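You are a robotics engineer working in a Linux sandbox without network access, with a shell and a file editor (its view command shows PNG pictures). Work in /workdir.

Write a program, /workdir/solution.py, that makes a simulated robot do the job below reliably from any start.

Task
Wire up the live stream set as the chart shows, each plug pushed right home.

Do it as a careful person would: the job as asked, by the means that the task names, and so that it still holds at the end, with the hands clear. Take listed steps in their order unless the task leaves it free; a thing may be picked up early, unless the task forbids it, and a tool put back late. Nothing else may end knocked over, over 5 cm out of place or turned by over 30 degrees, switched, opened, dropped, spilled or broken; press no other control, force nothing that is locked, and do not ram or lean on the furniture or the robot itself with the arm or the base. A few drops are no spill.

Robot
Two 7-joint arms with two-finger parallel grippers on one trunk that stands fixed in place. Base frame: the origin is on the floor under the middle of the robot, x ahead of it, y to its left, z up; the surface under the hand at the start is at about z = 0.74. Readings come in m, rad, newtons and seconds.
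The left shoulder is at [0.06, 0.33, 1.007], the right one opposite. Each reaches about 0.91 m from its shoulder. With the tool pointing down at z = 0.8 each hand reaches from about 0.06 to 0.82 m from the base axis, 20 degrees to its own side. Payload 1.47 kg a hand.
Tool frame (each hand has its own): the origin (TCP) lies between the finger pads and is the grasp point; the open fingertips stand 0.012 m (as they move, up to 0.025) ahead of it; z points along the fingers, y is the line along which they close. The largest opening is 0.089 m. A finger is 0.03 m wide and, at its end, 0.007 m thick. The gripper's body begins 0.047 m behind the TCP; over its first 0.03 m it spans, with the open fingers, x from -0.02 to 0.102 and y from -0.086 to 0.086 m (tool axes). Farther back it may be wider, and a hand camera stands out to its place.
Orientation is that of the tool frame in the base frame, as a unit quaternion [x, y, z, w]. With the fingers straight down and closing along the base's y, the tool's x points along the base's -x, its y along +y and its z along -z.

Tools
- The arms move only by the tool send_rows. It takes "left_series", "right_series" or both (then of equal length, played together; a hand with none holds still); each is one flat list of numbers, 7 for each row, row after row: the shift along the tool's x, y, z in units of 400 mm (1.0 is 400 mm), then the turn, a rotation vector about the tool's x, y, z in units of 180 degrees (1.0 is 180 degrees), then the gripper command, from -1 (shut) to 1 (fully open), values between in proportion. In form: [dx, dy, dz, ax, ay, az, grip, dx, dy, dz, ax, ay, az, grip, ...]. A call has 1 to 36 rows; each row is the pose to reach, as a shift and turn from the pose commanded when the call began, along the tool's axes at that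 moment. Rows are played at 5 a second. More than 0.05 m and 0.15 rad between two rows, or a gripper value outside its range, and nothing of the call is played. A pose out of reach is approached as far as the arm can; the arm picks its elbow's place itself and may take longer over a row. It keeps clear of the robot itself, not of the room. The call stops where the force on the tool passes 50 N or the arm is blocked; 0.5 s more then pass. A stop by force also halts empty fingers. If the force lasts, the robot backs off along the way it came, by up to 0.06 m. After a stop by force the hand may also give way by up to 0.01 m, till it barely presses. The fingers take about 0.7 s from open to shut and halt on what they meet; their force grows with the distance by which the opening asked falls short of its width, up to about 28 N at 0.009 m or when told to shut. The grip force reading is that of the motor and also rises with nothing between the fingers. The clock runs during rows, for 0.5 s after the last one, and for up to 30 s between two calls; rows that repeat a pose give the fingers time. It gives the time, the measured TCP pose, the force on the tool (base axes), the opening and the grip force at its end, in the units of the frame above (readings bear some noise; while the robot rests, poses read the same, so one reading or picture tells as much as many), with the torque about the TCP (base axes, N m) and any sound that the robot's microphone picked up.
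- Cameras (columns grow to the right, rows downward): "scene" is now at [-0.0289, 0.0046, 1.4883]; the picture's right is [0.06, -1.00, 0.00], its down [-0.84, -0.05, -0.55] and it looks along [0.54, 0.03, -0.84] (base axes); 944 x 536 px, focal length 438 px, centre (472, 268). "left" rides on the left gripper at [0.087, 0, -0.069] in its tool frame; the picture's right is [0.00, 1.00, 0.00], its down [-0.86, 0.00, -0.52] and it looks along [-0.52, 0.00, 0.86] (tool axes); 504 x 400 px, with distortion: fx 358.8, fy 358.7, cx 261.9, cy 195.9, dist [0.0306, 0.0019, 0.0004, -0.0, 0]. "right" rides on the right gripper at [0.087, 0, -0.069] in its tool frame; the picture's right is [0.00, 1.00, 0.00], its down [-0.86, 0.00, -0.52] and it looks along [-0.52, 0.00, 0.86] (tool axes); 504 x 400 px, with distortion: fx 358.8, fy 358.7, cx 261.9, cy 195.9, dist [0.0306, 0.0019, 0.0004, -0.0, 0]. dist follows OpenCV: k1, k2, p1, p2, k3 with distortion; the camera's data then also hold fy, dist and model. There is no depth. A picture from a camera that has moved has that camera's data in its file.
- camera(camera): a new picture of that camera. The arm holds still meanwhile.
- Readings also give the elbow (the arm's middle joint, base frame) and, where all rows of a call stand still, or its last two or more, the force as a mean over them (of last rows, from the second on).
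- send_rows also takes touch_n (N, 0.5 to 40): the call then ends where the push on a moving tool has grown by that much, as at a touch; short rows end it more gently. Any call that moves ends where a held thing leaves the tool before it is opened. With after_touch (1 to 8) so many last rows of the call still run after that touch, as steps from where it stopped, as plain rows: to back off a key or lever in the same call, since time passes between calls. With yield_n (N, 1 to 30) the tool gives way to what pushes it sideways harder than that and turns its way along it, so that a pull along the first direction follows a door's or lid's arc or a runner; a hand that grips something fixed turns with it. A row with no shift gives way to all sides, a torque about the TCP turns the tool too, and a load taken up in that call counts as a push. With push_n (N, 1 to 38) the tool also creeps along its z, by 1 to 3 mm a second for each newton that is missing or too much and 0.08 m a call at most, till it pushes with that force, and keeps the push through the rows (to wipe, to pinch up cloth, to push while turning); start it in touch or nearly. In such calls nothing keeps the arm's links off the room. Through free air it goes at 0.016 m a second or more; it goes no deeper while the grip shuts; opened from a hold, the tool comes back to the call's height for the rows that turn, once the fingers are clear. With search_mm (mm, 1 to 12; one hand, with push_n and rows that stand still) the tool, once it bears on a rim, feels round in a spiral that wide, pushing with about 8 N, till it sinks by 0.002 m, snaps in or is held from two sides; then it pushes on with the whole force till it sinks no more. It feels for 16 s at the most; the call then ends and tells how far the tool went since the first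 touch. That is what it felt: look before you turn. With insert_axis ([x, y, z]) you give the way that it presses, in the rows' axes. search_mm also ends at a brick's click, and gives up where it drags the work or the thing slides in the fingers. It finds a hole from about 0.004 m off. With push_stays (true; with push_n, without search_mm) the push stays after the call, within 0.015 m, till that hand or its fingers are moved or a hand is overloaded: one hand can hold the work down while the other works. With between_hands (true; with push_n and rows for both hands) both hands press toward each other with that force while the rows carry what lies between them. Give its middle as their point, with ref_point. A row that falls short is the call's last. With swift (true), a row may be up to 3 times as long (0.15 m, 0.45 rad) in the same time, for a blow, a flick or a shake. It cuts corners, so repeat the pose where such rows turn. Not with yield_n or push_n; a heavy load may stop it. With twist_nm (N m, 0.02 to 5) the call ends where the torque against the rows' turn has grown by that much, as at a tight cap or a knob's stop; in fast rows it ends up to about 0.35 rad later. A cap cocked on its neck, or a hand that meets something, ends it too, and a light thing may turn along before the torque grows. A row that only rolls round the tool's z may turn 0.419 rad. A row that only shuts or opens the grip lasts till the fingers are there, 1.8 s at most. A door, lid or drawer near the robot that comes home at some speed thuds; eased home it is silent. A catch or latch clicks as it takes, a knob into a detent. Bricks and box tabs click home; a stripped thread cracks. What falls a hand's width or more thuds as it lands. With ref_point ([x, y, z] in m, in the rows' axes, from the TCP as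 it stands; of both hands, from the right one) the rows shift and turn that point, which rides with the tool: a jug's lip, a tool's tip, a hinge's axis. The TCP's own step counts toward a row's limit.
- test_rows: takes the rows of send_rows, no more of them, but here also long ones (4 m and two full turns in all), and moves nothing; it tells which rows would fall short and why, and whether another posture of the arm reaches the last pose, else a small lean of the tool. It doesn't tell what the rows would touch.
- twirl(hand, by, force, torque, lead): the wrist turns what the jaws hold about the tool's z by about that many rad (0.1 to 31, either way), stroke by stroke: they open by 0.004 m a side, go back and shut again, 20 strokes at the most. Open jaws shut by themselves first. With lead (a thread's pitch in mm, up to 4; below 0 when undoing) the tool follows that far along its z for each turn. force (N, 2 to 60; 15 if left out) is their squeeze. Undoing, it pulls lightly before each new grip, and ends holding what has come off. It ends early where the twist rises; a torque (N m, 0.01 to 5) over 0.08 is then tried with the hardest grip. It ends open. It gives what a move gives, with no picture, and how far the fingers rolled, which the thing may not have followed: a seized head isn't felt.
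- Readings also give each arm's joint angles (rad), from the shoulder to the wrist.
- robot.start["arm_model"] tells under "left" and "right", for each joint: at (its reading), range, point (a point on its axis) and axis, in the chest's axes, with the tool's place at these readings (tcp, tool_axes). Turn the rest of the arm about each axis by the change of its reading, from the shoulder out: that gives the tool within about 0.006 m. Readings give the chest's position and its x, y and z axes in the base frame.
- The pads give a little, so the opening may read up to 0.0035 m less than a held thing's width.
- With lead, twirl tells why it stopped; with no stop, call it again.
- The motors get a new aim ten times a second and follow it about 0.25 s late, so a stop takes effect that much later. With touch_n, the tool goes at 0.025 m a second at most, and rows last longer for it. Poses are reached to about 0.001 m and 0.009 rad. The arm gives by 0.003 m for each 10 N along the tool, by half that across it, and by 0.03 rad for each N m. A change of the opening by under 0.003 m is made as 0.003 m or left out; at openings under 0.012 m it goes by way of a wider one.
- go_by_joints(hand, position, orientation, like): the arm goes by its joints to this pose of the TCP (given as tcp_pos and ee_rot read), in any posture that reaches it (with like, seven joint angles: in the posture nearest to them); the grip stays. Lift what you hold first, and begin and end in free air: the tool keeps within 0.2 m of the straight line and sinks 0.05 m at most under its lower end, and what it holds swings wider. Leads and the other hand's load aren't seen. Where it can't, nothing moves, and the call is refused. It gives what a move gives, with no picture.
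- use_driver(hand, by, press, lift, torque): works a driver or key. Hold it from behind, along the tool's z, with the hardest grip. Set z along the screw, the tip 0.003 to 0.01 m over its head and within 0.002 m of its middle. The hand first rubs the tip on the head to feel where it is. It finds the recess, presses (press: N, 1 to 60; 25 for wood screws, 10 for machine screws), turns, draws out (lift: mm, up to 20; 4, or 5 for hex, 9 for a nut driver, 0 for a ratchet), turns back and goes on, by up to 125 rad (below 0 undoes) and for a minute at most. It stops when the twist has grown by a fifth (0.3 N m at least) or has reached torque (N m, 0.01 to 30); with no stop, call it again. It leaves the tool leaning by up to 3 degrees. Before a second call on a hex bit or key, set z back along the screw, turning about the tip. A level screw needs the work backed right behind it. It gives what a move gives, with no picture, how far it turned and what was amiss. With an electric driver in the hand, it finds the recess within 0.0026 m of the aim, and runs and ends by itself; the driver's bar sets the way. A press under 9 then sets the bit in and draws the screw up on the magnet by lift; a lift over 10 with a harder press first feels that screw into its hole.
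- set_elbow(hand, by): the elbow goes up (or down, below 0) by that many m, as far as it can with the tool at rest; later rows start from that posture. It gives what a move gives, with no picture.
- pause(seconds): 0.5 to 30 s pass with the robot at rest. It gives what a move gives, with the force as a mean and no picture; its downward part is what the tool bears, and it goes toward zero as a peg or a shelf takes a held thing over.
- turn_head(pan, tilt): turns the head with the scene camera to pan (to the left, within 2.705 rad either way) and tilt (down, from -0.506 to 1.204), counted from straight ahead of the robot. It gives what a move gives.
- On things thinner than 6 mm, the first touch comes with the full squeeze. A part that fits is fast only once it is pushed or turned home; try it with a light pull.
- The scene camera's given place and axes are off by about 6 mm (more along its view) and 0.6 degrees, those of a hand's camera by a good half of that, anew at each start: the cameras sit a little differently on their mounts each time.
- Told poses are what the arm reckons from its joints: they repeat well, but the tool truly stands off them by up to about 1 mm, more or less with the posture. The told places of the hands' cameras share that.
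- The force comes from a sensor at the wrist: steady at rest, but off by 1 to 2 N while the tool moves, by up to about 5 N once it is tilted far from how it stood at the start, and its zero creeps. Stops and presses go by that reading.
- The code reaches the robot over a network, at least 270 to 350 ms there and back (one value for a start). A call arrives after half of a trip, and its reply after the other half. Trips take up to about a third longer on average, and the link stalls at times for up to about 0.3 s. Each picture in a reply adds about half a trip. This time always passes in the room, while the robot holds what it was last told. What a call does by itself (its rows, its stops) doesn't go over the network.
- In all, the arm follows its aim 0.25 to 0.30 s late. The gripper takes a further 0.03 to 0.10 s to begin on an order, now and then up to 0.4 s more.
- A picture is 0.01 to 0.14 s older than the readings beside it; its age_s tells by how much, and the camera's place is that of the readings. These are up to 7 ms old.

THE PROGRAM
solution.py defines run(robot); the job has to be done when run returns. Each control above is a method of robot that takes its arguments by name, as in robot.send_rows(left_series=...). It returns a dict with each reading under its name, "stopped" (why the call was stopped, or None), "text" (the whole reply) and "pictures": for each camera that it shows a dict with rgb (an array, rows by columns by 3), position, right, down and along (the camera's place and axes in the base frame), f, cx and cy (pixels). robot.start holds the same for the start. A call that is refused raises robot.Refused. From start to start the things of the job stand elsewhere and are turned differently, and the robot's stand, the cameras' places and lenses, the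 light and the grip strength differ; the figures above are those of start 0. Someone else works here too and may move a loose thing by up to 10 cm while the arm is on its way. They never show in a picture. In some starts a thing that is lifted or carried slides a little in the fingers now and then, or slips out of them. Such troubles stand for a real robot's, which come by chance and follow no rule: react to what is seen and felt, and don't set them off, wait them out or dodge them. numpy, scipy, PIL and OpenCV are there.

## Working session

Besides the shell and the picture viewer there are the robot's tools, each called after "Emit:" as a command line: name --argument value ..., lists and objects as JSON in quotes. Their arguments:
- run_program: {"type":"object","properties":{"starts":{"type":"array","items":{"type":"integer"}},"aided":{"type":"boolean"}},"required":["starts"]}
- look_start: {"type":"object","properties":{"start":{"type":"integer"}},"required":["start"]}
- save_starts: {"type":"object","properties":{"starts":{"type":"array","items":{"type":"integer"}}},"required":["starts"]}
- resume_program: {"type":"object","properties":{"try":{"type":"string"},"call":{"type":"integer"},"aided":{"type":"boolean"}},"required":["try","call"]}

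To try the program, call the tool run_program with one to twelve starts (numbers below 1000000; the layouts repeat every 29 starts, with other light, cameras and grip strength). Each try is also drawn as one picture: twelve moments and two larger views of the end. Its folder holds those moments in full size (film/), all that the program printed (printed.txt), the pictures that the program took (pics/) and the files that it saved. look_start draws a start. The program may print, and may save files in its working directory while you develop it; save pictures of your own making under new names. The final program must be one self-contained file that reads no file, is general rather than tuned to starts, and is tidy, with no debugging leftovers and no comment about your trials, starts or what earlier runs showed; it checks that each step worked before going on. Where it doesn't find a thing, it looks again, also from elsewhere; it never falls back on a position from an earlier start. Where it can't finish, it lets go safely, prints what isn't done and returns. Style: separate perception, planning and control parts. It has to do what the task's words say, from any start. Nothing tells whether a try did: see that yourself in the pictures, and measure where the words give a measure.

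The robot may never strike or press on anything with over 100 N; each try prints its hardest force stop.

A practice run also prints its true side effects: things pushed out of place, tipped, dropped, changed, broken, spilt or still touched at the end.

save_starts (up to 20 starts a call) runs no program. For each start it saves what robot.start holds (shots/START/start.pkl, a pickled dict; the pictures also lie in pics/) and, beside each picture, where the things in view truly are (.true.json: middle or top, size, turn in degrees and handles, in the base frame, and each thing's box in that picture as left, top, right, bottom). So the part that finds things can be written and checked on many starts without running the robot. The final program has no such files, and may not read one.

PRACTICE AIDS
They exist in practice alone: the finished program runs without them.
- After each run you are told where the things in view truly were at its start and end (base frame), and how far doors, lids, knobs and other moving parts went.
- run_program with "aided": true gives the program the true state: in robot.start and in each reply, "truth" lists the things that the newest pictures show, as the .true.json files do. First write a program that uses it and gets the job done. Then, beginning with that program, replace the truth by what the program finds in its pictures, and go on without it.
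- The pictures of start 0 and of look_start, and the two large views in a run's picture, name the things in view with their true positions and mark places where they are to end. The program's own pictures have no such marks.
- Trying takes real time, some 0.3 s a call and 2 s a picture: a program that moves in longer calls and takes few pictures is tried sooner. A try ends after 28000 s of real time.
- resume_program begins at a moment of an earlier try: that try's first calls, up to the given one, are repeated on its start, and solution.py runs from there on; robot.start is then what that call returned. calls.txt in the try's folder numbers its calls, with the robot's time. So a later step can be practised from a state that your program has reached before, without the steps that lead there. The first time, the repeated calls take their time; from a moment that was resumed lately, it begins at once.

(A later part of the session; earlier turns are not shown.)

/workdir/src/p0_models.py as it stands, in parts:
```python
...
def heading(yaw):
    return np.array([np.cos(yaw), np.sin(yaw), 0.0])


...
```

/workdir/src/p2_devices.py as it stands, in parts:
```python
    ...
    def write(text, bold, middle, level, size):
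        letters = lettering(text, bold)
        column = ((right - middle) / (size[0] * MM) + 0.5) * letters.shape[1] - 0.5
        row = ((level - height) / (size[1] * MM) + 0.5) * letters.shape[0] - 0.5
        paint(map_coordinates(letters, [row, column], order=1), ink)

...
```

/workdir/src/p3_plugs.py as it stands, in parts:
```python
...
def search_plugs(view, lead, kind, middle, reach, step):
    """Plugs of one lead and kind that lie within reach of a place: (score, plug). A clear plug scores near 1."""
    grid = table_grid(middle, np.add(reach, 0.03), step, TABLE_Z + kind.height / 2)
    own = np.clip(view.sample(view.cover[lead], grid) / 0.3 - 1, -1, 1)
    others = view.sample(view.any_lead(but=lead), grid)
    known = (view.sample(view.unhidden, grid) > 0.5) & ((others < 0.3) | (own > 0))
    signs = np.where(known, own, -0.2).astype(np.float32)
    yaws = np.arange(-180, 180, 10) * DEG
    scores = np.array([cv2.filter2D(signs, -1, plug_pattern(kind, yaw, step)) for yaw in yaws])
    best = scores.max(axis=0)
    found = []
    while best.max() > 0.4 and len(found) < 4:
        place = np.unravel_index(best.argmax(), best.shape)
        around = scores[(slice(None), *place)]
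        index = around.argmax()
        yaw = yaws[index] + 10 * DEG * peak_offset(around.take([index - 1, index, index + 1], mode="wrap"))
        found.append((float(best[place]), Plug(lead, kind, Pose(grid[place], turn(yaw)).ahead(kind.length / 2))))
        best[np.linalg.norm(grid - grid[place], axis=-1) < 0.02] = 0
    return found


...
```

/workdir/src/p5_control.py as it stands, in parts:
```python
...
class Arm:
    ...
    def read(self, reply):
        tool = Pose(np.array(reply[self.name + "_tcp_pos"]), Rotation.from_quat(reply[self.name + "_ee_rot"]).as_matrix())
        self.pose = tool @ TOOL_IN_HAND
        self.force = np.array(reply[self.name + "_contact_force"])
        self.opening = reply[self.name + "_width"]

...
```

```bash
            trace("  sight", dev(known), dev(device))
            if device is not None:
                self.devices[link.device] = device
                if np.hypot(device.x - known.x, device.y - known.y) < 0.015:
                    return view
        raise Setback("the socket isn't where it was seen")

    def check_hold(self, arm, link, grasp, view):
        expected = arm.pose @ grasp.hold
        held = measure_held(view, self.seated(link).at(expected))
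        if held is None or abs(arm.opening - link.kind.width) > 1 * MM:
            raise Setback("the plug has slipped")
        slip = expected.change_to(held.pose)
        if np.linalg.norm(slip[:3]) > 1.2 * MM or abs(slip[4]) > 5 * DEG:
            raise Setback("the plug has slid in the fingers")

    def watch_gap(self, arm, link, grasp):
        """Look how far the held plug is from home, allowing for a device that has given way."""
        view = arm.look()
        device, marks = refine_front(view, self.devices[link.device], yaw_spread=2 * DEG)
        if device is not None:
            self.devices[link.device] = device
        felt = -self.seat(link).to_inner((arm.pose @ grasp.hold).pos)[0]
        seen = measure_gap(view, self.seated(link), felt)
        trace("  watch", len(marks), dev(device), "felt", mm(felt), "seen", seen and mm(seen), "snap", arm.snapped)
        return felt if seen is None else seen

    def work_home(self, arm, link, grasp):
        """Rock and push the held plug on. Returns the gap that is left."""
        kind, progress, idle = link.kind, 2 * MM if link.kind.is_round else 0.5 * MM, 0
        gap = self.watch_gap(arm, link, grasp)
        for _ in range(14):
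            last = arm.snapped
            advance = next_advance(progress, gap, -arm.force @ self.seat(link).axes[:, 0])
            poses = [grasp.hand_at(pose) for pose in stroke(kind, arm.aim @ grasp.hold, advance, 16 if last else 32)]
            if arm.play(poses + poses[-1:]):
                raise Setback("the push was stopped")
            before, gap = gap, self.watch_gap(arm, link, grasp)
            progress = before - gap
            idle = idle + 1 if progress < 0.25 * MM else 0
            entered = gap < kind.pin_length - 2 * MM
            if last or arm.snapped and gap < 0 or idle >= (4 if entered else 2):
                break
        return gap

    def plug_in(self, arm, link, grasp):
        kind = link.kind
        self.check_hold(arm, link, grasp, self.sight_socket(arm, link, grasp))
        for attempt, offset in enumerate(AIM_OFFSETS):
            before = grasp.hand_at(self.seat(link).ahead(-kind.pin_length - 6 * MM, *offset))
            arm.move(*([raised(before)] if attempt == 0 else []), before, step=0.015, settle=2)
            self.check_hold(arm, link, grasp, arm.look())
            arm.snapped = False
            arm.feel_to(grasp.hand_at(self.seat(link).ahead(0.0, *offset)), 6)
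            gap = -self.seat(link).to_inner((arm.pose @ grasp.hold).pos)[0]
            trace("  touch", mm(offset), "depth", mm(kind.pin_length - gap), "at", mm(self.seat(link).to_inner((arm.pose @ grasp.hold).pos)))
            if gap < kind.pin_length - 2.5 * MM or kind is USB_C:
                gap = self.work_home(arm, link, grasp)
            if gap < kind.pin_length - 2.5 * MM:
                self.gaps[link] = max(gap, 0.0)
                self.let_go(arm)
                return
        raise Setback("the plug doesn't find the socket")

    def connect(self, link, rough):
        """Take a loose plug to its socket, or to a place from where that can be done."""
        plug, cords = self.examine(self.arms[hand_for(self.seat(link).pos + rough.middle)], rough)
        if plug.kind is not link.kind:
            link = next(other for other in self.empty_links(link.lead) if other.kind is plug.kind)
        arm, grasp, place = self.plan_grasp(link, plug, cords)
        trace_grasp(link, arm, plug, grasp, place, cords)
        grasp = self.pick_up(arm, plug, grasp)
        if place is not None:
            self.put_down(arm, grasp, place)
            raise Setback("the plug had to be laid out first")
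        try:
            self.plug_in(arm, link, grasp)
        except Setback:
            self.lay_aside(arm, link, grasp)
            raise

    def lay_aside(self, arm, link, grasp):
        """Put a plug that is still in the fingers back on the table."""
        if arm.opening > 6 * MM:
            arm.move(arm.aim.shifted(-0.015 * heading(arm.aim.yaw)), step=5 * MM, settle=0)
            places = resting_places(self.scene, self.seated(link), self.seat(link), self.obstacles)
            self.put_down(arm, grasp, places[0] if places else grasp.pose @ grasp.hold)

    def press_again(self, link):
        """Grip a plug that is partly in its socket, and work it home."""
        self.inspect(link)
        if self.gaps.get(link, 0.0) < HOME_GAP:
            return
        arm, plug = self.arms[hand_for(self.seat(link).pos)], self.seat(link).ahead(-self.gaps[link])
        for lean in LEANS:
            grasp = socket_grasp(link.kind, plug, lean)
            if arm.can_reach([grasp.hand_at(pose) for pose in stroke(link.kind, plug.ahead(0.015), 0.0, 8)[1::4]]):
                break
        self.travel(arm, grasp.pose.shifted(0.025 * UP), opening=grasp.opening, settle=2)
        arm.feel_to(grasp.pose, 7)
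        if arm.pose.pos[2] - grasp.pose.pos[2] > 2 * MM:
            raise Setback("the fingers came down on something")
        arm.grip(0.0)
        arm.snapped = False
        arm.feel_to(arm.aim.shifted(heading(plug.yaw) * (self.gaps[link] + 3 * MM)), 6)
        self.gaps[link] = max(self.work_home(arm, link, grasp), 0.0)
        self.let_go(arm)

    def inspect(self, link):
        """Look how far a plug is in its socket, and note it."""
        for distance, left in ((0.03, 0.0), (0.04, 0.04), (0.04, -0.04)):
            seat = self.seat(link)
            pose = front_look_pose(seat.ahead(0.0, left).pos, seat.yaw, distance, self.obstacles)
            view = self.look_from(self.arms[hand_for(seat.pos)], pose)
            device = measure_device(view, self.devices[link.device], 0.11)
            trace("inspect", link, dev(self.devices[link.device]), dev(device))
            if device is None:
                continue
            self.devices[link.device] = device
            gaps = (measure_gap(view, self.seated(link), expected)
                    for expected in (self.gaps[link], *np.arange(0.0, link.kind.pin_length, 4 * MM)))
            gap = next((gap for gap in gaps if gap is not None), None)
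            if gap is not None:
                self.gaps[link] = max(gap, 0.0)
                return
        if device is None:
            self.survey([link.device])
            raise Setback("the device has moved")
        del self.gaps[link]

    # ---- The whole job

    def unfinished(self):
        return [link for link in CHART if self.gaps.get(link, np.inf) >= HOME_GAP]

    def attempt(self, links, action, *arguments):
        """Do a step for some links. After a setback, count it and free the hands. Returns what the step does."""
        try:
            return action(*arguments)
        except Setback as setback:
            trace("SETBACK", [str(link) for link in links], setback)
            self.setbacks.update(links)
            self.free_hands()
        return None

    def free_hands(self):
        for arm in self.arms.values():
            if arm.pose.pos[2] < TRAVEL_Z - 5 * MM or arm.asked_opening == 0.0:
                self.let_go(arm)

    def step(self, links):
        """Bring one of these links nearer to being made."""
        started = [link for link in links if link in self.gaps]
        if started:
            self.setbacks[started[0]] += 1
            self.attempt([], self.press_again, started[0])
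            return
        choice = self.attempt(links, self.choose_plug, links)
        if choice is not None:
            link, plug = choice
            trace("NEXT", link)
            self.attempt([link], self.connect, link, plug)
            self.doubts.append(plug)

    def wire_up(self):
        self.robot.turn_head(pan=0.0, tilt=0.9)
        for arm in self.arms.values():
            arm.move(level_hand([0.38, 0.30 * SIDE[arm.name], 0.98]), settle=0)
        for arm in self.arms.values():
            arm.calibrate()
        self.survey(DEVICES)
        checked = False
        while True:
            links = [link for link in self.unfinished() if self.setbacks[link] < MAX_SETBACKS]
            if links:
                self.step(links)
                checked = False
            elif checked:
                return
            else:
                for link in sorted(self.gaps, key=lambda link: -self.seat(link).pos[1]):
                    self.attempt([link], self.inspect, link)
                checked = True


def run(robot):
    job = Job(robot)
    try:
        job.wire_up()
    except (Setback, robot.Refused) as trouble:
        print("Stopped:", trouble)
    job.free_hands()
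    for arm in job.arms.values():
        job.park(arm)
    for link in job.unfinished():
        print("Not done:", link)
E
python3 - <<'E'
p='/workdir/src/p4_planning.py'; s=open(p).read()
s=s.replace('''def resting_places(''','''def socket_grasp(kind, plug_pose, lean):
    """The way to take a plug that sticks in its socket."""
    ends = plug_pose.ahead(-FIRM_SETBACKS[0] - FINGER_WIDTH / 2, 0.0, -5 * MM).pos
    pose = Pose(ends, turn(plug_pose.yaw, -lean)).ahead(0.0, 0.0, FINGER_LENGTH)
    return Grasp(pose, kind.width + 0.012, pose.inverse() @ plug_pose, True, 0.0)


def resting_places(''')
open(p,'w').write(s)
E
cat > dev/hooks.py <<'E'


# ---- dev hooks
import pickle as _pickle, time as _time
np.set_printoptions(suppress=True, linewidth=200)
_LOG = {'f': None, 'n': 0, 't': 0.0, 'truth': None}
def mm(v): return np.round(np.asarray(v, float) * 1000, 1).tolist()
def deg(v): return np.round(np.asarray(v, float) / DEG, 1).tolist()
def dev(d): return None if d is None else (mm(d.x), mm(d.y), deg(d.yaw))
def trace(*a):
    if _LOG['f'] is None: _LOG['f'] = open('log.txt', 'w')
    _LOG['f'].write(' '.join(str(x) for x in a) + '\n'); _LOG['f'].flush()
def trace_reply(arm, goal, reply):
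    _LOG['t'] = reply['time']
    extra = [(k, v) for k, v in reply.items() if not k.startswith(('left_', 'right_', 'chest', 'head', 'text', 'pict', 'time', 'truth', 'stops')) and v is not None]
    if reply.get('heard'): extra.append(reply['heard'])
    e = goal.change_to(arm.pose)
    trace('      .', arm.name[0], reply['time'], mm(arm.pose.pos), deg(hand_angles(arm.name, arm.pose)), 'err', mm(e[:3]), deg(np.linalg.norm(e[3:])), 'F', np.round(arm.force @ arm.pose.axes, 1).tolist(), 'w', mm(arm.opening), str(extra)[:200] if extra else '')
def trace_view(name, view, arm):
    _LOG['n'] += 1
    trace('      view', _LOG['n'], name)
    rgb = np.clip(view.rgb * 150, 0, 255).round().astype(np.uint8)
    _pickle.dump(dict(name=name, png=cv2.imencode('.png', rgb)[1], pos=view.pose.pos, axes=view.pose.axes, focal=view.focal, centre=view.centre, dist=view.distortion,
                      hand=arm and (arm.pose.pos, arm.pose.axes), opening=arm and arm.opening), open('view_%03d.pkl' % _LOG['n'], 'wb'))
def trace_grasp(link, arm, plug, grasp, place, cords):
    trace('  grasp', link, arm.name, 'firm' if grasp.firm else 'loose', 'cost %.1f' % grasp.cost, 'open', mm(grasp.opening), 'angles', deg(hand_angles(arm.name, grasp.pose)), 'hold', mm(grasp.hold.pos), 'place', place and mm(place.pos))
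    _pickle.dump(dict(lead=plug.lead, kind=plug.kind.name, plug=(plug.pose.pos, plug.pose.axes), hand=(grasp.pose.pos, grasp.pose.axes), opening=grasp.opening, cords=cords), open('grasp_%03d.pkl' % _LOG['n'], 'wb'))
E
cat > dev/build.py <<'E'
import sys,glob,re
src=''.join(open(f).read() for f in sorted(glob.glob('/workdir/src/p*.py')))
if len(sys.argv)>1 and sys.argv[1]=='final':
    src=''.join(l for l in src.splitlines(True) if not re.match(r'\s*trace(_\w+)?\(',l))
else:
    src+=open('/workdir/dev/hooks.py').read()
compile(src,'solution.py','exec')
open('/workdir/solution.py','w').write(src); print(len(src.splitlines()),'lines')
E
cat > dev/lib.py <<'E'
import glob,sys,pickle,time,json
sys.path.insert(0,'/workdir/dev')
from mont import mont
for f in sorted(glob.glob('/workdir/src/p*.py'))+['/workdir/dev/hooks.py']: exec(compile(open(f).read(),f,'exec'))
np.set_printoptions(suppress=True,precision=4,linewidth=200)
def trace(*a): print(*a)
KINDS={k.name:k for k in (JACK,MINI_JACK,BARREL,USB_A,USB_C)}
def rd(r): return sorted(glob.glob(f'/workdir/runs/{int(r):03d}_*'))[0]
def lv(r,n):
    d=pickle.load(open(f'{rd(r)}/view_{n:03d}.pkl','rb'))
    pic=dict(rgb=cv2.imdecode(d['png'],1),f=d['focal'][0],fy=d['focal'][1],cx=d['centre'][0],cy=d['centre'][1],dist=d['dist'])
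    v=View(pic,Pose(d['pos'],d['axes']),np.float32(150)); v.name=d['name']
    if d['hand'] is not None:
        v.hand=Pose(*d['hand']); v.opening=d['opening']; v.hide_fingers(v.hand@TOOL_IN_HAND,v.opening)
    return v
def show(v): return np.ascontiguousarray(np.clip(v.rgb[:,:,::-1]*200,0,255).astype(np.uint8))
E
cat > dev/t14.py <<'E'
from lib import *
for s in (0,3,10,28,21,16):
    st=pickle.load(open(f'../shots/{s}/start.pkl','rb')); pic=st['pictures']['scene']
    v=View(pic,told_camera_pose(pic),table_white(pic)); t=time.time()
    D=find_devices(v); print(s,{n[:3]:dev(d) for n,d in D.items()},round(time.time()-t,1)); t=time.time()
    for d in D.values(): v.hide_device(d,4*MM)
    T=json.load(open(f'../shots/{s}/pics/000_scene.true.json'))['things']
    for lead in LEAD_COLOURS:
        ks={l.kind for l in CHART if l.lead==lead}
        m=find_plugs(v,lead,ks,(0.5,0),(0.26,0.66),2*MM)
        print('  ',lead,[(round(sc,2),p.kind.name[-1],mm(p.middle[:2]),deg(p.pose.yaw),round(crowding(v,p),2)) for sc,p in m],[(t['centre'][:2],t['yaw']+90) for t in T if t['name']==lead+' plug'])
    print(round(time.time()-t,1))
E
cd dev && python3 t14.py
```

```text
0 {'mic': (660.0, 326.8, 20.0), 'mix': (633.9, 140.4, 0.0), 'cha': (603.7, -59.4, -10.0), 'pho': (597.3, -224.3, -10.0), 'rin': (602.2, -393.9, 0.0)} 3.4
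   purple [(0.83, 'k', [484.0, 260.0], -22.8, 0.0), (0.8, 'k', [530.0, 362.0], -21.0, 0.0), (0.61, 'k', [510.0, 368.0], 171.6, 0.0), (0.59, 'k', [464.0, 268.0], 170.5, 0.0)] [([0.523, 0.345], -24.0), ([0.479, 0.246], -24.0)]
   red [(0.92, 'C', [512.0, 160.0], 20.3, 0.0), (0.9, 'A', [548.0, 56.0], 20.5, 0.0), (0.54, 'A', [528.0, 52.0], -179.5, 0.0), (0.52, 'C', [492.0, 154.0], -173.2, 0.0)] [([0.497, 0.149], 20.0), ([0.533, 0.047], 20.0)]
   green [(0.93, 'k', [444.0, 90.0], 9.1, 0.0), (0.92, 'k', [462.0, -18.0], 8.6, 0.0), (0.64, 'k', [442.0, -20.0], -177.5, 0.0), (0.6, 'k', [424.0, 88.0], -177.4, 0.0)] [([0.433, 0.083], 10.0), ([0.451, -0.024], 9.0)]
   blue [(0.92, 'C', [410.0, -176.0], -9.7, 0.0), (0.92, 'A', [426.0, -68.0], -9.9, 0.0), (0.56, 'A', [406.0, -66.0], -171.0, 0.0), (0.51, 'C', [390.0, -174.0], -173.3, 0.0)] [([0.414, -0.072], -9.0), ([0.398, -0.178], -9.0)]
   yellow [(0.86, 'l', [452.0, -416.0], -1.8, 0.0), (0.85, 'l', [458.0, -308.0], -3.8, 0.0), (0.6, 'l', [432.0, -414.0], 162.1, 0.0), (0.6, 'l', [438.0, -308.0], -170.1, 0.0)] [([0.446, -0.309], -3.0), ([0.44, -0.417], -3.0)]
2.7
3 {'mic': (619.0, 317.6, -10.0), 'mix': (587.1, 134.8, 0.0), 'cha': (630.8, -64.0, 0.0), 'pho': (814.6, 481.3, 10.0), 'rin': (580.0, -390.0, 0.0)} 3.3
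   purple [(0.84, 'k', [504.0, 326.0], -2.4, 0.0), (0.83, 'k', [498.0, 218.0], -2.5, 0.0), (0.59, 'k', [478.0, 218.0], -174.7, 0.0), (0.55, 'k', [484.0, 326.0], -177.8, 0.0)] [([0.511, 0.32], -4.0), ([0.504, 0.212], -4.0)]
   red [(0.81, 'A', [520.0, 60.0], -7.4, 0.0), (0.8, 'C', [510.0, 174.0], -16.1, 0.0), (0.51, 'A', [500.0, 60.0], -168.4, 0.0), (0.48, 'C', [490.0, 178.0], 178.6, 0.0)] [([0.507, 0.169], -15.0), ([0.519, 0.054], -5.0)]
   green [(0.77, 'k', [476.0, 14.0], -27.5, 0.0), (0.75, 'k', [536.0, 104.0], -25.4, 0.0), (0.43, 'k', [458.0, 24.0], 150.1, 0.0)] [([0.538, 0.097], -26.0), ([0.478, 0.007], -27.0)]
   blue [(0.84, 'A', [520.0, -28.0], 0.3, 0.0), (0.82, 'C', [520.0, -136.0], -0.8, 0.0), (0.46, 'A', [500.0, -26.0], 162.6, 0.0), (0.45, 'C', [500.0, -138.0], -168.8, 0.0)] [([0.52, -0.036], -1.0), ([0.519, -0.144], -1.0)]
   yellow [(0.85, 'l', [402.0, -388.0], -29.5, 0.0), (0.83, 'l', [452.0, -294.0], -29.9, 0.0), (0.55, 'l', [384.0, -378.0], 149.8, 0.0), (0.51, 'l', [434.0, -284.0], 151.6, 0.0)] [([0.452, -0.303], -28.0), ([0.401, -0.398], -28.0)]
2.6
10 {'mic': (685.5, 327.4, 10.0), 'mix': (666.5, 141.4, -10.0), 'cha': (697.4, -66.7, 10.0), 'pho': (677.5, -236.7, 0.0), 'rin': (652.8, -407.6, 10.0)} 3.4
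   purple [(0.8, 'k', [586.0, 228.0], 5.8, 0.0), (0.79, 'k', [596.0, 120.0], 7.0, 0.0), (0.6, 'k', [576.0, 118.0], -178.1, 0.0), (0.59, 'k', [566.0, 226.0], -173.9, 0.0)] [([0.581, 0.224], 5.0), ([0.59, 0.116], 5.0)]
   red [(0.85, 'C', [530.0, 164.0], 0.3, 0.0), (0.83, 'A', [526.0, 56.0], 0.5, 0.0), (0.52, 'A', [506.0, 54.0], -167.2, 0.0), (0.51, 'C', [510.0, 162.0], -169.1, 0.0)] [([0.517, 0.16], -2.0), ([0.513, 0.052], -2.0)]
   green [(0.72, 'k', [566.0, 2.0], 33.9, 0.0), (0.7, 'k', [630.0, -88.0], 30.1, 0.0), (0.43, 'k', [612.0, -98.0], -148.7, 0.0), (0.4, 'k', [550.0, -10.0], -142.1, 0.0)] [([0.557, 0.001], 34.0), ([0.618, -0.088], 34.0)]
   blue [(0.8, 'C', [452.0, -150.0], -12.1, 0.0), (0.74, 'A', [478.0, -44.0], -13.1, 0.0), (0.49, 'C', [272.0, -54.0], -119.4, 0.0), (0.44, 'A', [458.0, -42.0], 179.5, 0.0)] [([0.465, -0.046], -14.0), ([0.439, -0.15], -14.0)]
   yellow [(0.78, 'l', [488.0, -208.0], 8.8, 0.0), (0.78, 'l', [504.0, -316.0], 8.7, 0.0), (0.48, 'l', [468.0, -212.0], -163.2, 0.0), (0.48, 'l', [484.0, -320.0], -162.7, 0.0)] [([0.475, -0.209], 8.0), ([0.491, -0.315], 9.0)]
2.6
28 {'mix': (674.5, 137.7, -10.0), 'cha': (792.4, -132.9, 30.0), 'pho': (702.5, -45.2, 0.0), 'rin': (679.3, -394.9, 10.0)} 3.5
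   purple [(0.82, 'k', [610.0, 272.0], -11.4, 0.0), (0.59, 'k', [590.0, 274.0], 178.4, 0.0)] [([0.655, 0.377], -14.0), ([0.628, 0.273], -14.0)]
   red [(0.84, 'C', [594.0, 150.0], 12.7, 0.0), (0.83, 'A', [616.0, 46.0], 10.5, 0.0), (0.54, 'A', [596.0, 44.0], 172.0, 0.0), (0.47, 'C', [574.0, 148.0], 179.9, 0.0)] [([0.601, 0.152], 13.0), ([0.622, 0.047], 9.0)]
   green [(0.8, 'k', [562.0, -22.0], -29.6, 0.0), (0.79, 'k', [530.0, -120.0], -29.1, 0.0), (0.52, 'k', [544.0, -12.0], 151.1, 0.0), (0.5, 'k', [512.0, -110.0], 152.6, 0.0)] [([0.57, -0.019], -29.0), ([0.539, -0.117], -27.0)]
   blue [(0.82, 'A', [576.0, -208.0], 31.5, 0.0), (0.65, 'C', [638.0, -296.0], -161.5, 0.0), (0.41, 'A', [560.0, -222.0], -128.1, 0.0)] [([0.583, -0.207], 34.0), ([0.644, -0.296], 34.0)]
   yellow [(0.85, 'l', [474.0, -282.0], 0.6, 0.02), (0.79, 'l', [482.0, -388.0], 3.6, 0.0), (0.54, 'l', [454.0, -280.0], 170.7, 0.02), (0.48, 'l', [460.0, -388.0], 170.8, 0.0)] [([0.481, -0.279], 4.0), ([0.489, -0.386], 4.0)]
2.6
21 {'mic': (668.8, 393.0, 10.0), 'mix': (637.7, 236.7, 0.0), 'cha': (682.5, 40.1, 0.0), 'rin': (630.8, -288.4, 0.0)} 3.3
   purple [(0.82, 'k', [540.0, 320.0], 4.0, 0.0), (0.8, 'k', [548.0, 214.0], 4.0, 0.0), (0.58, 'k', [520.0, 318.0], -173.6, 0.0), (0.54, 'k', [528.0, 214.0], 174.1, 0.0)] [([0.55, 0.321], 4.0), ([0.559, 0.213], 5.0)]
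   red [(0.85, 'A', [532.0, 162.0], 1.2, 0.0), (0.82, 'C', [558.0, 270.0], -3.7, 0.0), (0.5, 'C', [538.0, 270.0], -172.9, 0.0), (0.48, 'A', [512.0, 160.0], -161.8, 0.0)] [([0.558, 0.27], -6.0), ([0.534, 0.16], 2.0)]
   green [(0.7, 'k', [610.0, 38.0], 13.1, 0.0), (0.44, 'k', [590.0, 34.0], -167.0, 0.0)] [([0.617, 0.036], 18.0), ([0.65, -0.067], 18.0)]
   blue [(0.82, 'A', [480.0, -42.0], 30.0, 0.0), (0.77, 'C', [532.0, -136.0], 29.2, 0.0), (0.41, 'A', [464.0, -54.0], -135.3, 0.0)] [([0.483, -0.048], 29.0), ([0.536, -0.142], 29.0)]
   yellow [(0.82, 'l', [450.0, -288.0], -8.3, 0.0), (0.82, 'l', [458.0, -182.0], -7.2, 0.0), (0.53, 'l', [430.0, -284.0], 163.5, 0.0), (0.53, 'l', [438.0, -182.0], -172.5, 0.0)] [([0.461, -0.189], -5.0), ([0.452, -0.295], -5.0)]
2.6
16 {'mic': (675.2, 469.3, 0.0), 'mix': (695.0, 293.5, 0.0), 'cha': (692.5, 86.7, 0.0)} 3.2
   purple [(0.79, 'k', [574.0, 264.0], -19.1, 0.0), (0.75, 'k', [614.0, 364.0], -20.0, 0.0), (0.5, 'k', [554.0, 270.0], 170.9, 0.0), (0.49, 'k', [594.0, 370.0], 173.1, 0.0)] [([0.617, 0.361], -22.0), ([0.578, 0.261], -20.0)]
   red [(0.79, 'C', [576.0, 324.0], 10.0, 0.0), (0.78, 'A', [600.0, 210.0], 10.0, 0.0), (0.51, 'A', [580.0, 206.0], -161.2, 0.0), (0.47, 'C', [556.0, 320.0], -165.5, 0.0)] [([0.568, 0.323], 9.0), ([0.593, 0.208], 8.0)]
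   green [(0.72, 'k', [554.0, 148.0], 19.2, 0.0), (0.71, 'k', [586.0, 44.0], 17.4, 0.0), (0.46, 'k', [534.0, 140.0], -159.8, 0.0), (0.42, 'k', [566.0, 38.0], -162.9, 0.0)] [([0.55, 0.147], 19.0), ([0.585, 0.044], 19.0)]
   blue [(0.78, 'A', [610.0, -10.0], 21.5, 0.0), (0.76, 'C', [650.0, -110.0], 20.4, 0.0), (0.47, 'A', [590.0, -16.0], -172.6, 0.0), (0.41, 'C', [630.0, -116.0], -168.4, 0.0)] [([0.603, -0.012], 22.0), ([0.644, -0.112], 21.0)]
   yellow [(0.78, 'l', [496.0, -42.0], 29.5, 0.0), (0.75, 'l', [552.0, -136.0], 30.8, 0.0), (0.5, 'l', [478.0, -52.0], -143.6, 0.0), (0.47, 'l', [534.0, -146.0], -155.8, 0.0)] [([0.49, -0.044], 31.0), ([0.546, -0.138], 32.0)]
2.5
```

```bash
cd /workdir && python3 - <<'E'
p='src/p3_plugs.py'; s=open(p).read()
s=s.replace("""        best[np.linalg.norm(grid - grid[place], axis=-1) < 0.02] = 0
""","""        for taken in (grid[place], grid[place] - 0.015 * heading(yaw)):
            best[np.linalg.norm(grid - taken, axis=-1) < 0.018] = 0
""")
open(p,'w').write(s)
E
python3 dev/build.py && python3 -m pyflakes solution.py 2>&1 | head
```

```text
1530 lines
python3.13: No module named pyflakes
```

Emit:
run_program --starts '[0]'

```text
start 0: the program ran to its end; ended at 1787 s after 814 calls; force stops 2, the hardest at 50 N; side effects: stream lamp tipped; stream red lead a on the floor; stream red lead b on the floor; stream mixer was pushed out of place; stream lamp was pushed out of place; stream lamp is still touched; picture: runs/016_start0/film.png
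truly, at the start (base frame, m): purple lead middle [0.385, 0.347, 0.743]; purple plug middle [0.523, 0.345, 0.747], turned -114.0 degrees; purple plug middle [0.479, 0.246, 0.747], turned -114.0 degrees; red lead middle [0.406, 0.059, 0.743]; red plug middle [0.497, 0.149, 0.745], turned -70.0 degrees; red plug middle [0.533, 0.047, 0.745], turned -70.0 degrees; green lead middle [0.324, 0.01, 0.743]; green plug middle [0.433, 0.083, 0.746], turned -80.0 degrees; green plug middle [0.451, -0.024, 0.746], turned -81.0 degrees; blue lead middle [0.291, -0.108, 0.741]; blue plug middle [0.414, -0.072, 0.745], turned -99.0 degrees; blue plug middle [0.398, -0.178, 0.745], turned -99.0 degrees; yellow lead middle [0.326, -0.357, 0.743]; yellow plug middle [0.446, -0.309, 0.746], turned -93.0 degrees; yellow plug middle [0.44, -0.417, 0.746], turned -93.0 degrees; phone dock middle [0.645, -0.233, 0.844], turned -97.0 degrees
truly, at the end (base frame, m): purple lead middle [0.533, 0.478, 0.755]; purple plug middle [0.628, 0.341, 0.774], turned -88.0 degrees; purple plug middle [0.472, 0.467, 0.774], turned -162.0 degrees; green lead middle [0.456, -0.069, 0.755]; green plug middle [0.413, 0.083, 0.746], turned -31.0 degrees; green plug middle [0.648, -0.114, 0.774], turned -92.0 degrees; blue lead middle [0.483, -0.011, 0.77]; blue plug middle [0.376, 0.154, 0.773], turned -47.0 degrees; blue plug middle [0.643, -0.157, 0.774], turned -107.0 degrees; yellow lead middle [0.319, -0.063, 0.747]; yellow plug middle [0.405, 0.119, 0.774], turned -49.0 degrees; yellow plug middle [0.219, -0.232, 0.718], turned -1.0 degrees; mixer middle [0.43, 0.383, 0.779], turned -163.0 degrees; ring light middle [0.343, -0.315, 0.625], turned 0.0 degrees; charger middle [0.436, 0.204,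 0.773], turned -52.0 degrees
Not done: green lead to mixer LIVE
```

```bash
cd /workdir/runs/016_start0 && wc -l log.txt && grep -v '^      ' log.txt | cut -c1-220 | head -120
```

```text
1237 log.txt
calibrate left [-2.3, -1.7, -5.2] [180.625   174.05566 155.88086]
calibrate right [4.5, -1.5, -7.1] [182.80225 173.34424 152.89209]
device microphone (660.0, 326.8, 20.0) (644.0, 312.3, 20.6)
device mixer (633.7, 140.4, 0.0) (618.3, 130.2, -0.6)
device charger (603.6, -59.4, -10.0) (590.0, -65.8, -9.0)
device phone dock (597.2, -224.3, -10.0) (583.7, -226.3, -6.6)
device ring light (602.2, -396.4, 0.0) (588.2, -395.6, -0.1)
scene fix [2.2, 2.4, 8.0] [-0.5, 0.3, -0.0]
  loose red [(0.93, 'USB-A', [534.0, 48.0], 19.7), (0.93, 'USB-C', [498.0, 150.0], 19.8), (0.44, 'USB-C', [334.0, 50.0], 109.8), (0.42, 'USB-C', [360.0, 100.0], -160.6)]
  loose purple [(0.86, 'jack', [472.0, 250.0], -21.7), (0.8, 'jack', [516.0, 348.0], -22.8), (0.45, 'jack', [442.0, 264.0], 141.7), (0.43, 'jack', [486.0, 362.0], 141.4)]
  loose blue [(0.93, 'USB-A', [414.0, -72.0], -8.8), (0.93, 'USB-C', [400.0, -180.0], -9.8), (0.51, 'USB-A', [212.0, -116.0], -100.9), (0.47, 'USB-C', [234.0, -64.0], 59.6), (0.41, 'USB-A', [278.0, -46.0], 160.8)]
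  loose yellow [(0.85, 'barrel', [446.0, -310.0], -3.6), (0.84, 'barrel', [440.0, -418.0], -4.2), (0.56, 'barrel', [264.0, -318.0], 58.9), (0.55, 'barrel', [262.0, -390.0], -69.1)]
  loose green [(0.94, 'mini jack', [450.0, -24.0], 8.9), (0.91, 'mini jack', [432.0, 82.0], 8.3), (0.52, 'mini jack', [248.0, 18.0], 89.6)]
NEXT purple lead to mixer MIC
  measure jack 0.64 [0.2, 0.0, -0.9] [-0.0, 1.0, 0.0]
  examined jack [470.4, 249.3, 747.5] -24.0 rough off [1.6, 0.7, 0.0]
  grasp purple lead to mixer MIC left firm cost 1.0 open 25.0 angles [-24.0, 0.0, 0.0] hold [20.0, 0.0, -19.0] place None
  width 14.7 of 15.0 z -0.3
  held 0.52 [-0.4, -0.2, -0.0] [0.0, 0.9, -0.2]
  sight (618.3, 130.2, -0.6) (618.7, 130.7, -0.5)
  held 0.59 [0.1, -0.4, -0.0] [-0.0, -0.4, -0.1]
  held 0.59 [0.3, -0.2, -0.0] [-0.0, -1.3, -0.1]
  touch [0.0, 0.0] depth 17.5 at [-12.5, -0.2, -0.4]
  gap fit 0.53 [-13.0, -0.2, -0.0] [0.0, -0.4, 0.2]
  watch 6 (619.1, 130.4, -0.5) felt 12.8 seen 13.0 snap False
  gap fit 0.52 [-12.3, -0.8, -0.1] [-0.2, -0.2, -0.8]
  watch 6 (619.0, 130.9, -0.7) felt 12.1 seen 12.3 snap False
  gap fit 0.51 [-11.3, -0.5, -0.0] [0.1, 0.1, 0.9]
  watch 6 (619.0, 132.9, -1.2) felt 11.2 seen 11.3 snap False
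  gap fit 0.52 [-10.7, -0.6, -0.0] [0.1, 1.2, 0.8]
  watch 6 (619.3, 132.4, -0.9) felt 10.1 seen 10.7 snap False
  gap fit 0.5 [-9.6, -0.4, -0.0] [0.0, 0.8, 1.0]
  watch 6 (620.2, 132.2, -1.0) felt 9.2 seen 9.6 snap False
  gap fit 0.54 [-7.4, -0.9, -0.0] [-0.2, -0.1, -0.1]
  watch 6 (620.5, 132.1, -0.9) felt 7.2 seen 7.4 snap False
  gap fit 0.5 [-5.2, -0.3, 0.0] [0.1, 0.3, 0.9]
  watch 6 (620.9, 132.1, -1.0) felt 4.8 seen 5.2 snap False
  gap fit 0.46 [-2.9, -0.4, 0.0] [0.0, 0.5, 0.8]
  watch 6 (621.9, 131.9, -1.1) felt 2.8 seen 2.9 snap False
  gap fit 0.47 [-0.2, -0.2, 0.0] [0.1, 0.0, 1.1]
  watch 6 (622.1, 132.3, -1.1) felt -0.2 seen 0.2 snap True
  gap fit 0.49 [0.1, -0.5, -0.0] [-0.0, 0.4, 0.6]
  watch 6 (622.4, 131.9, -1.2) felt -0.3 seen -0.1 snap True
  loose red [(0.93, 'USB-A', [534.0, 48.0], 19.7), (0.93, 'USB-C', [498.0, 150.0], 19.8), (0.44, 'USB-C', [336.0, 38.0], 120.2), (0.41, 'USB-C', [384.0, -4.0], -170.2)]
  loose purple [(0.91, 'jack', [526.0, 350.0], 18.8), (0.45, 'jack', [494.0, 340.0], -171.6), (0.41, 'jack', [516.0, 194.0], -0.2)]
  loose blue [(0.93, 'USB-A', [414.0, -72.0], -8.7), (0.93, 'USB-C', [400.0, -180.0], -9.8), (0.5, 'USB-A', [212.0, -116.0], -100.9), (0.48, 'USB-C', [232.0, -66.0], 61.0), (0.41, 'USB-A', [284.0, -48.0], 160.4)]
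  loose yellow [(0.84, 'barrel', [446.0, -310.0], -3.7), (0.83, 'barrel', [440.0, -418.0], -4.4), (0.56, 'barrel', [264.0, -318.0], 58.9), (0.56, 'barrel', [262.0, -388.0], -69.3)]
  loose green [(0.93, 'mini jack', [450.0, -24.0], 8.7), (0.92, 'mini jack', [432.0, 82.0], 8.6), (0.52, 'mini jack', [248.0, 18.0], 89.6)]
NEXT purple lead to microphone OUT
  measure jack 0.7 [0.1, 0.0, -0.3] [-0.0, 1.4, -0.1]
  examined jack [523.8, 347.7, 747.5] 17.6 rough off [2.2, 2.3, 0.0]
  grasp purple lead to microphone OUT left firm cost 1.0 open 25.0 angles [17.6, 0.0, 0.0] hold [20.0, 0.0, -19.0] place None
  width 14.7 of 15.0 z 0.1
  held 0.56 [0.1, -0.4, -0.0] [-0.0, 0.2, -0.1]
  sight (644.0, 312.3, 20.6) (643.8, 312.8, 21.3)
  held 0.62 [-0.8, 0.5, -0.0] [-0.0, 0.3, 0.2]
  held 0.58 [-0.6, 0.1, -0.0] [-0.0, 0.5, -0.2]
  touch [0.0, 0.0] depth 13.6 at [-16.4, -0.5, 0.1]
  gap fit 0.54 [-17.1, -0.9, -0.1] [-0.2, -0.2, -0.5]
  watch 3 (644.5, 312.7, 20.6) felt 17.0 seen 17.1 snap False
  gap fit 0.48 [-16.1, -0.3, -0.0] [-0.1, 0.5, 0.6]
  watch 3 (644.9, 312.9, 20.2) felt 15.8 seen 16.1 snap False
  gap fit 0.49 [-14.4, -0.2, -0.1] [-0.1, 0.5, 0.9]
  watch 3 (644.6, 313.1, 20.3) felt 13.9 seen 14.4 snap False
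  gap fit 0.46 [-12.4, 0.0, -0.0] [-0.0, 0.5, 0.7]
  watch 3 (644.6, 313.2, 20.4) felt 12.1 seen 12.4 snap False
  gap fit 0.49 [-10.7, -1.1, -0.1] [-0.1, 0.1, 0.1]
  watch 3 (644.4, 313.9, 19.9) felt 10.4 seen 10.7 snap False
  gap fit 0.48 [-8.2, -1.1, -0.0] [-0.1, -0.7, -0.2]
  watch 3 (644.6, 314.8, 19.9) felt 8.2 seen 8.2 snap False
  gap fit 0.5 [-5.8, -1.3, -0.0] [-0.1, -0.7, -0.4]
  watch 2 (645.1, 315.7, 20.1) felt 5.7 seen 5.8 snap False
  gap fit 0.44 [-2.4, -1.5, 0.0] [0.1, -2.2, -0.8]
  watch 3 (645.3, 316.2, 20.3) felt 2.7 seen 2.4 snap False
  gap fit 0.4 [0.7, -1.4, 0.1] [0.1, -2.7, -0.7]
  watch 2 (645.8, 316.3, 20.4) felt -0.3 seen -0.7 snap True
  loose green [(0.93, 'mini jack', [450.0, -24.0], 8.7), (0.92, 'mini jack', [432.0, 82.0], 8.6), (0.51, 'mini jack', [248.0, 18.0], 89.6)]
  loose red [(0.94, 'USB-A', [534.0, 48.0], 19.7), (0.93, 'USB-C', [498.0, 150.0], 19.7), (0.44, 'USB-C', [334.0, 50.0], 109.9), (0.42, 'USB-C', [360.0, 100.0], -160.5)]
  loose yellow [(0.85, 'barrel', [446.0, -310.0], -3.7), (0.83, 'barrel', [442.0, -418.0], -5.2), (0.56, 'barrel', [264.0, -318.0], 58.8), (0.54, 'barrel', [262.0, -388.0], -69.3)]
  loose blue [(0.93, 'USB-A', [414.0, -72.0], -8.8), (0.93, 'USB-C', [400.0, -180.0], -9.8), (0.51, 'USB-A', [212.0, -116.0], -100.9), (0.47, 'USB-C', [234.0, -64.0], 59.5), (0.41, 'USB-A', [278.0, -46.0], 160.7)]
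NEXT red lead to charger SOUND
  measure USB-C 0.5 [-1.4, 0.1, 3.2] [-3.7, 2.4, 0.3]
  measure USB-A 0.64 [-0.3, 0.0, 0.8] [-0.4, 0.1, 0.0]
  examined USB-A [534.2, 47.1, 745.1] 20.1 rough off [-0.2, 0.9, -0.0]
  grasp red lead to charger SOUND left firm cost 1.0 open 28.0 angles [20.1, 0.0, 0.0] hold [20.0, 0.0, -21.4] place None
  width 18.0 of 18.0 z 0.3
  held 0.55 [1.4, -0.7, -0.0] [0.0, -1.4, -0.0]
  sight (590.0, -65.8, -9.0) (590.9, -65.6, -8.9)
  held 0.57 [-0.5, 0.3, -0.0] [-0.0, -0.1, 0.1]
  held 0.55 [-0.6, 0.2, -0.0] [-0.0, -0.0, -0.1]
  touch [0.0, 0.0] depth 4.3 at [-3.7, -0.8, 0.1]
  gap fit 0.49 [-4.1, -0.4, -0.0] [-0.1, -1.6, -0.3]
  watch 6 (591.1, -65.6, -9.0) felt 4.0 seen 4.1 snap False
  gap fit 0.54 [-3.9, -0.1, -0.0] [-0.1, -0.5, -0.2]
  watch 6 (591.1, -65.9, -9.0) felt 3.8 seen 3.9 snap False
  gap fit 0.55 [-3.0, -0.1, -0.1] [-0.0, 0.1, -0.2]
  watch 6 (591.0, -65.4, -9.0) felt 2.4 seen 3.0 snap False
  gap fit 0.55 [-1.4, -0.2, -0.0] [-0.6, -2.4, -0.6]
  watch 5 (591.0, -65.7, -9.1) felt 1.1 seen 1.4 snap False
  gap fit 0.55 [0.8, -0.2, -0.0] [-0.5, -2.4, -0.0]
  watch 5 (591.2, -65.7, -9.0) felt -1.0 seen -0.8 snap True
  loose green [(0.93, 'mini jack', [432.0, 82.0], 8.3), (0.7, 'mini jack', [450.0, -24.0], 9.4), (0.51, 'mini jack', [248.0, 18.0], 89.6)]
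  loose red [(0.93, 'USB-C', [498.0, 150.0], 20.3), (0.46, 'USB-C', [448.0, -20.0], -10.1), (0.43, 'USB-C', [358.0, 44.0], -100.4)]
  loose yellow [(0.85, 'barrel', [446.0, -310.0], -3.7), (0.83, 'barrel', [440.0, -418.0], -4.2), (0.56, 'barrel', [264.0, -318.0], 58.7), (0.55, 'barrel', [262.0, -388.0], -69.4)]
  loose blue [(0.93, 'USB-A', [414.0, -72.0], -8.7), (0.92, 'USB-C', [400.0, -180.0], -9.9), (0.5, 'USB-A', [212.0, -116.0], -100.9), (0.48, 'USB-C', [234.0, -64.0], 59.5), (0.41, 'USB-A', [278.0, -46.0], 160.8)]
NEXT red lead to mixer POWER
  measure USB-C 0.66 [-0.1, -0.0, 0.5] [-1.3, 1.0, -0.0]
  examined USB-C [499.1, 149.3, 744.8] 20.9 rough off [-1.1, 0.7, -0.0]
  grasp red lead to mixer POWER left firm cost 1.0 open 24.0 angles [20.9, 0.0, 0.0] hold [20.0, 0.0, -21.7] place None
  width 14.1 of 14.0 z -0.1
  held 0.59 [0.5, -0.1, -0.0] [0.0, -0.7, -0.0]
  sight (622.4, 131.9, -1.2) (622.8, 132.1, -1.3)
  held 0.56 [0.4, -0.6, -0.0] [0.0, 0.3, 0.2]
  held 0.53 [0.3, -0.4, -0.0] [0.0, 0.3, -0.1]
  touch [0.0, 0.0] depth 0.4 at [-5.6, -0.7, 0.2]
  gap fit 0.53 [-5.4, -1.5, -0.0] [0.7, 1.5, -0.4]
  watch 5 (622.7, 132.5, -1.2) felt 5.6 seen 5.4 snap False
  gap fit 0.52 [-5.1, -1.4, -0.0] [0.4, 1.0, -0.4]
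  watch 5 (622.7, 132.2, -1.2) felt 5.4 seen 5.1 snap False
  gap fit 0.52 [-4.7, -1.2, -0.0] [0.5, 0.7, -0.7]
```

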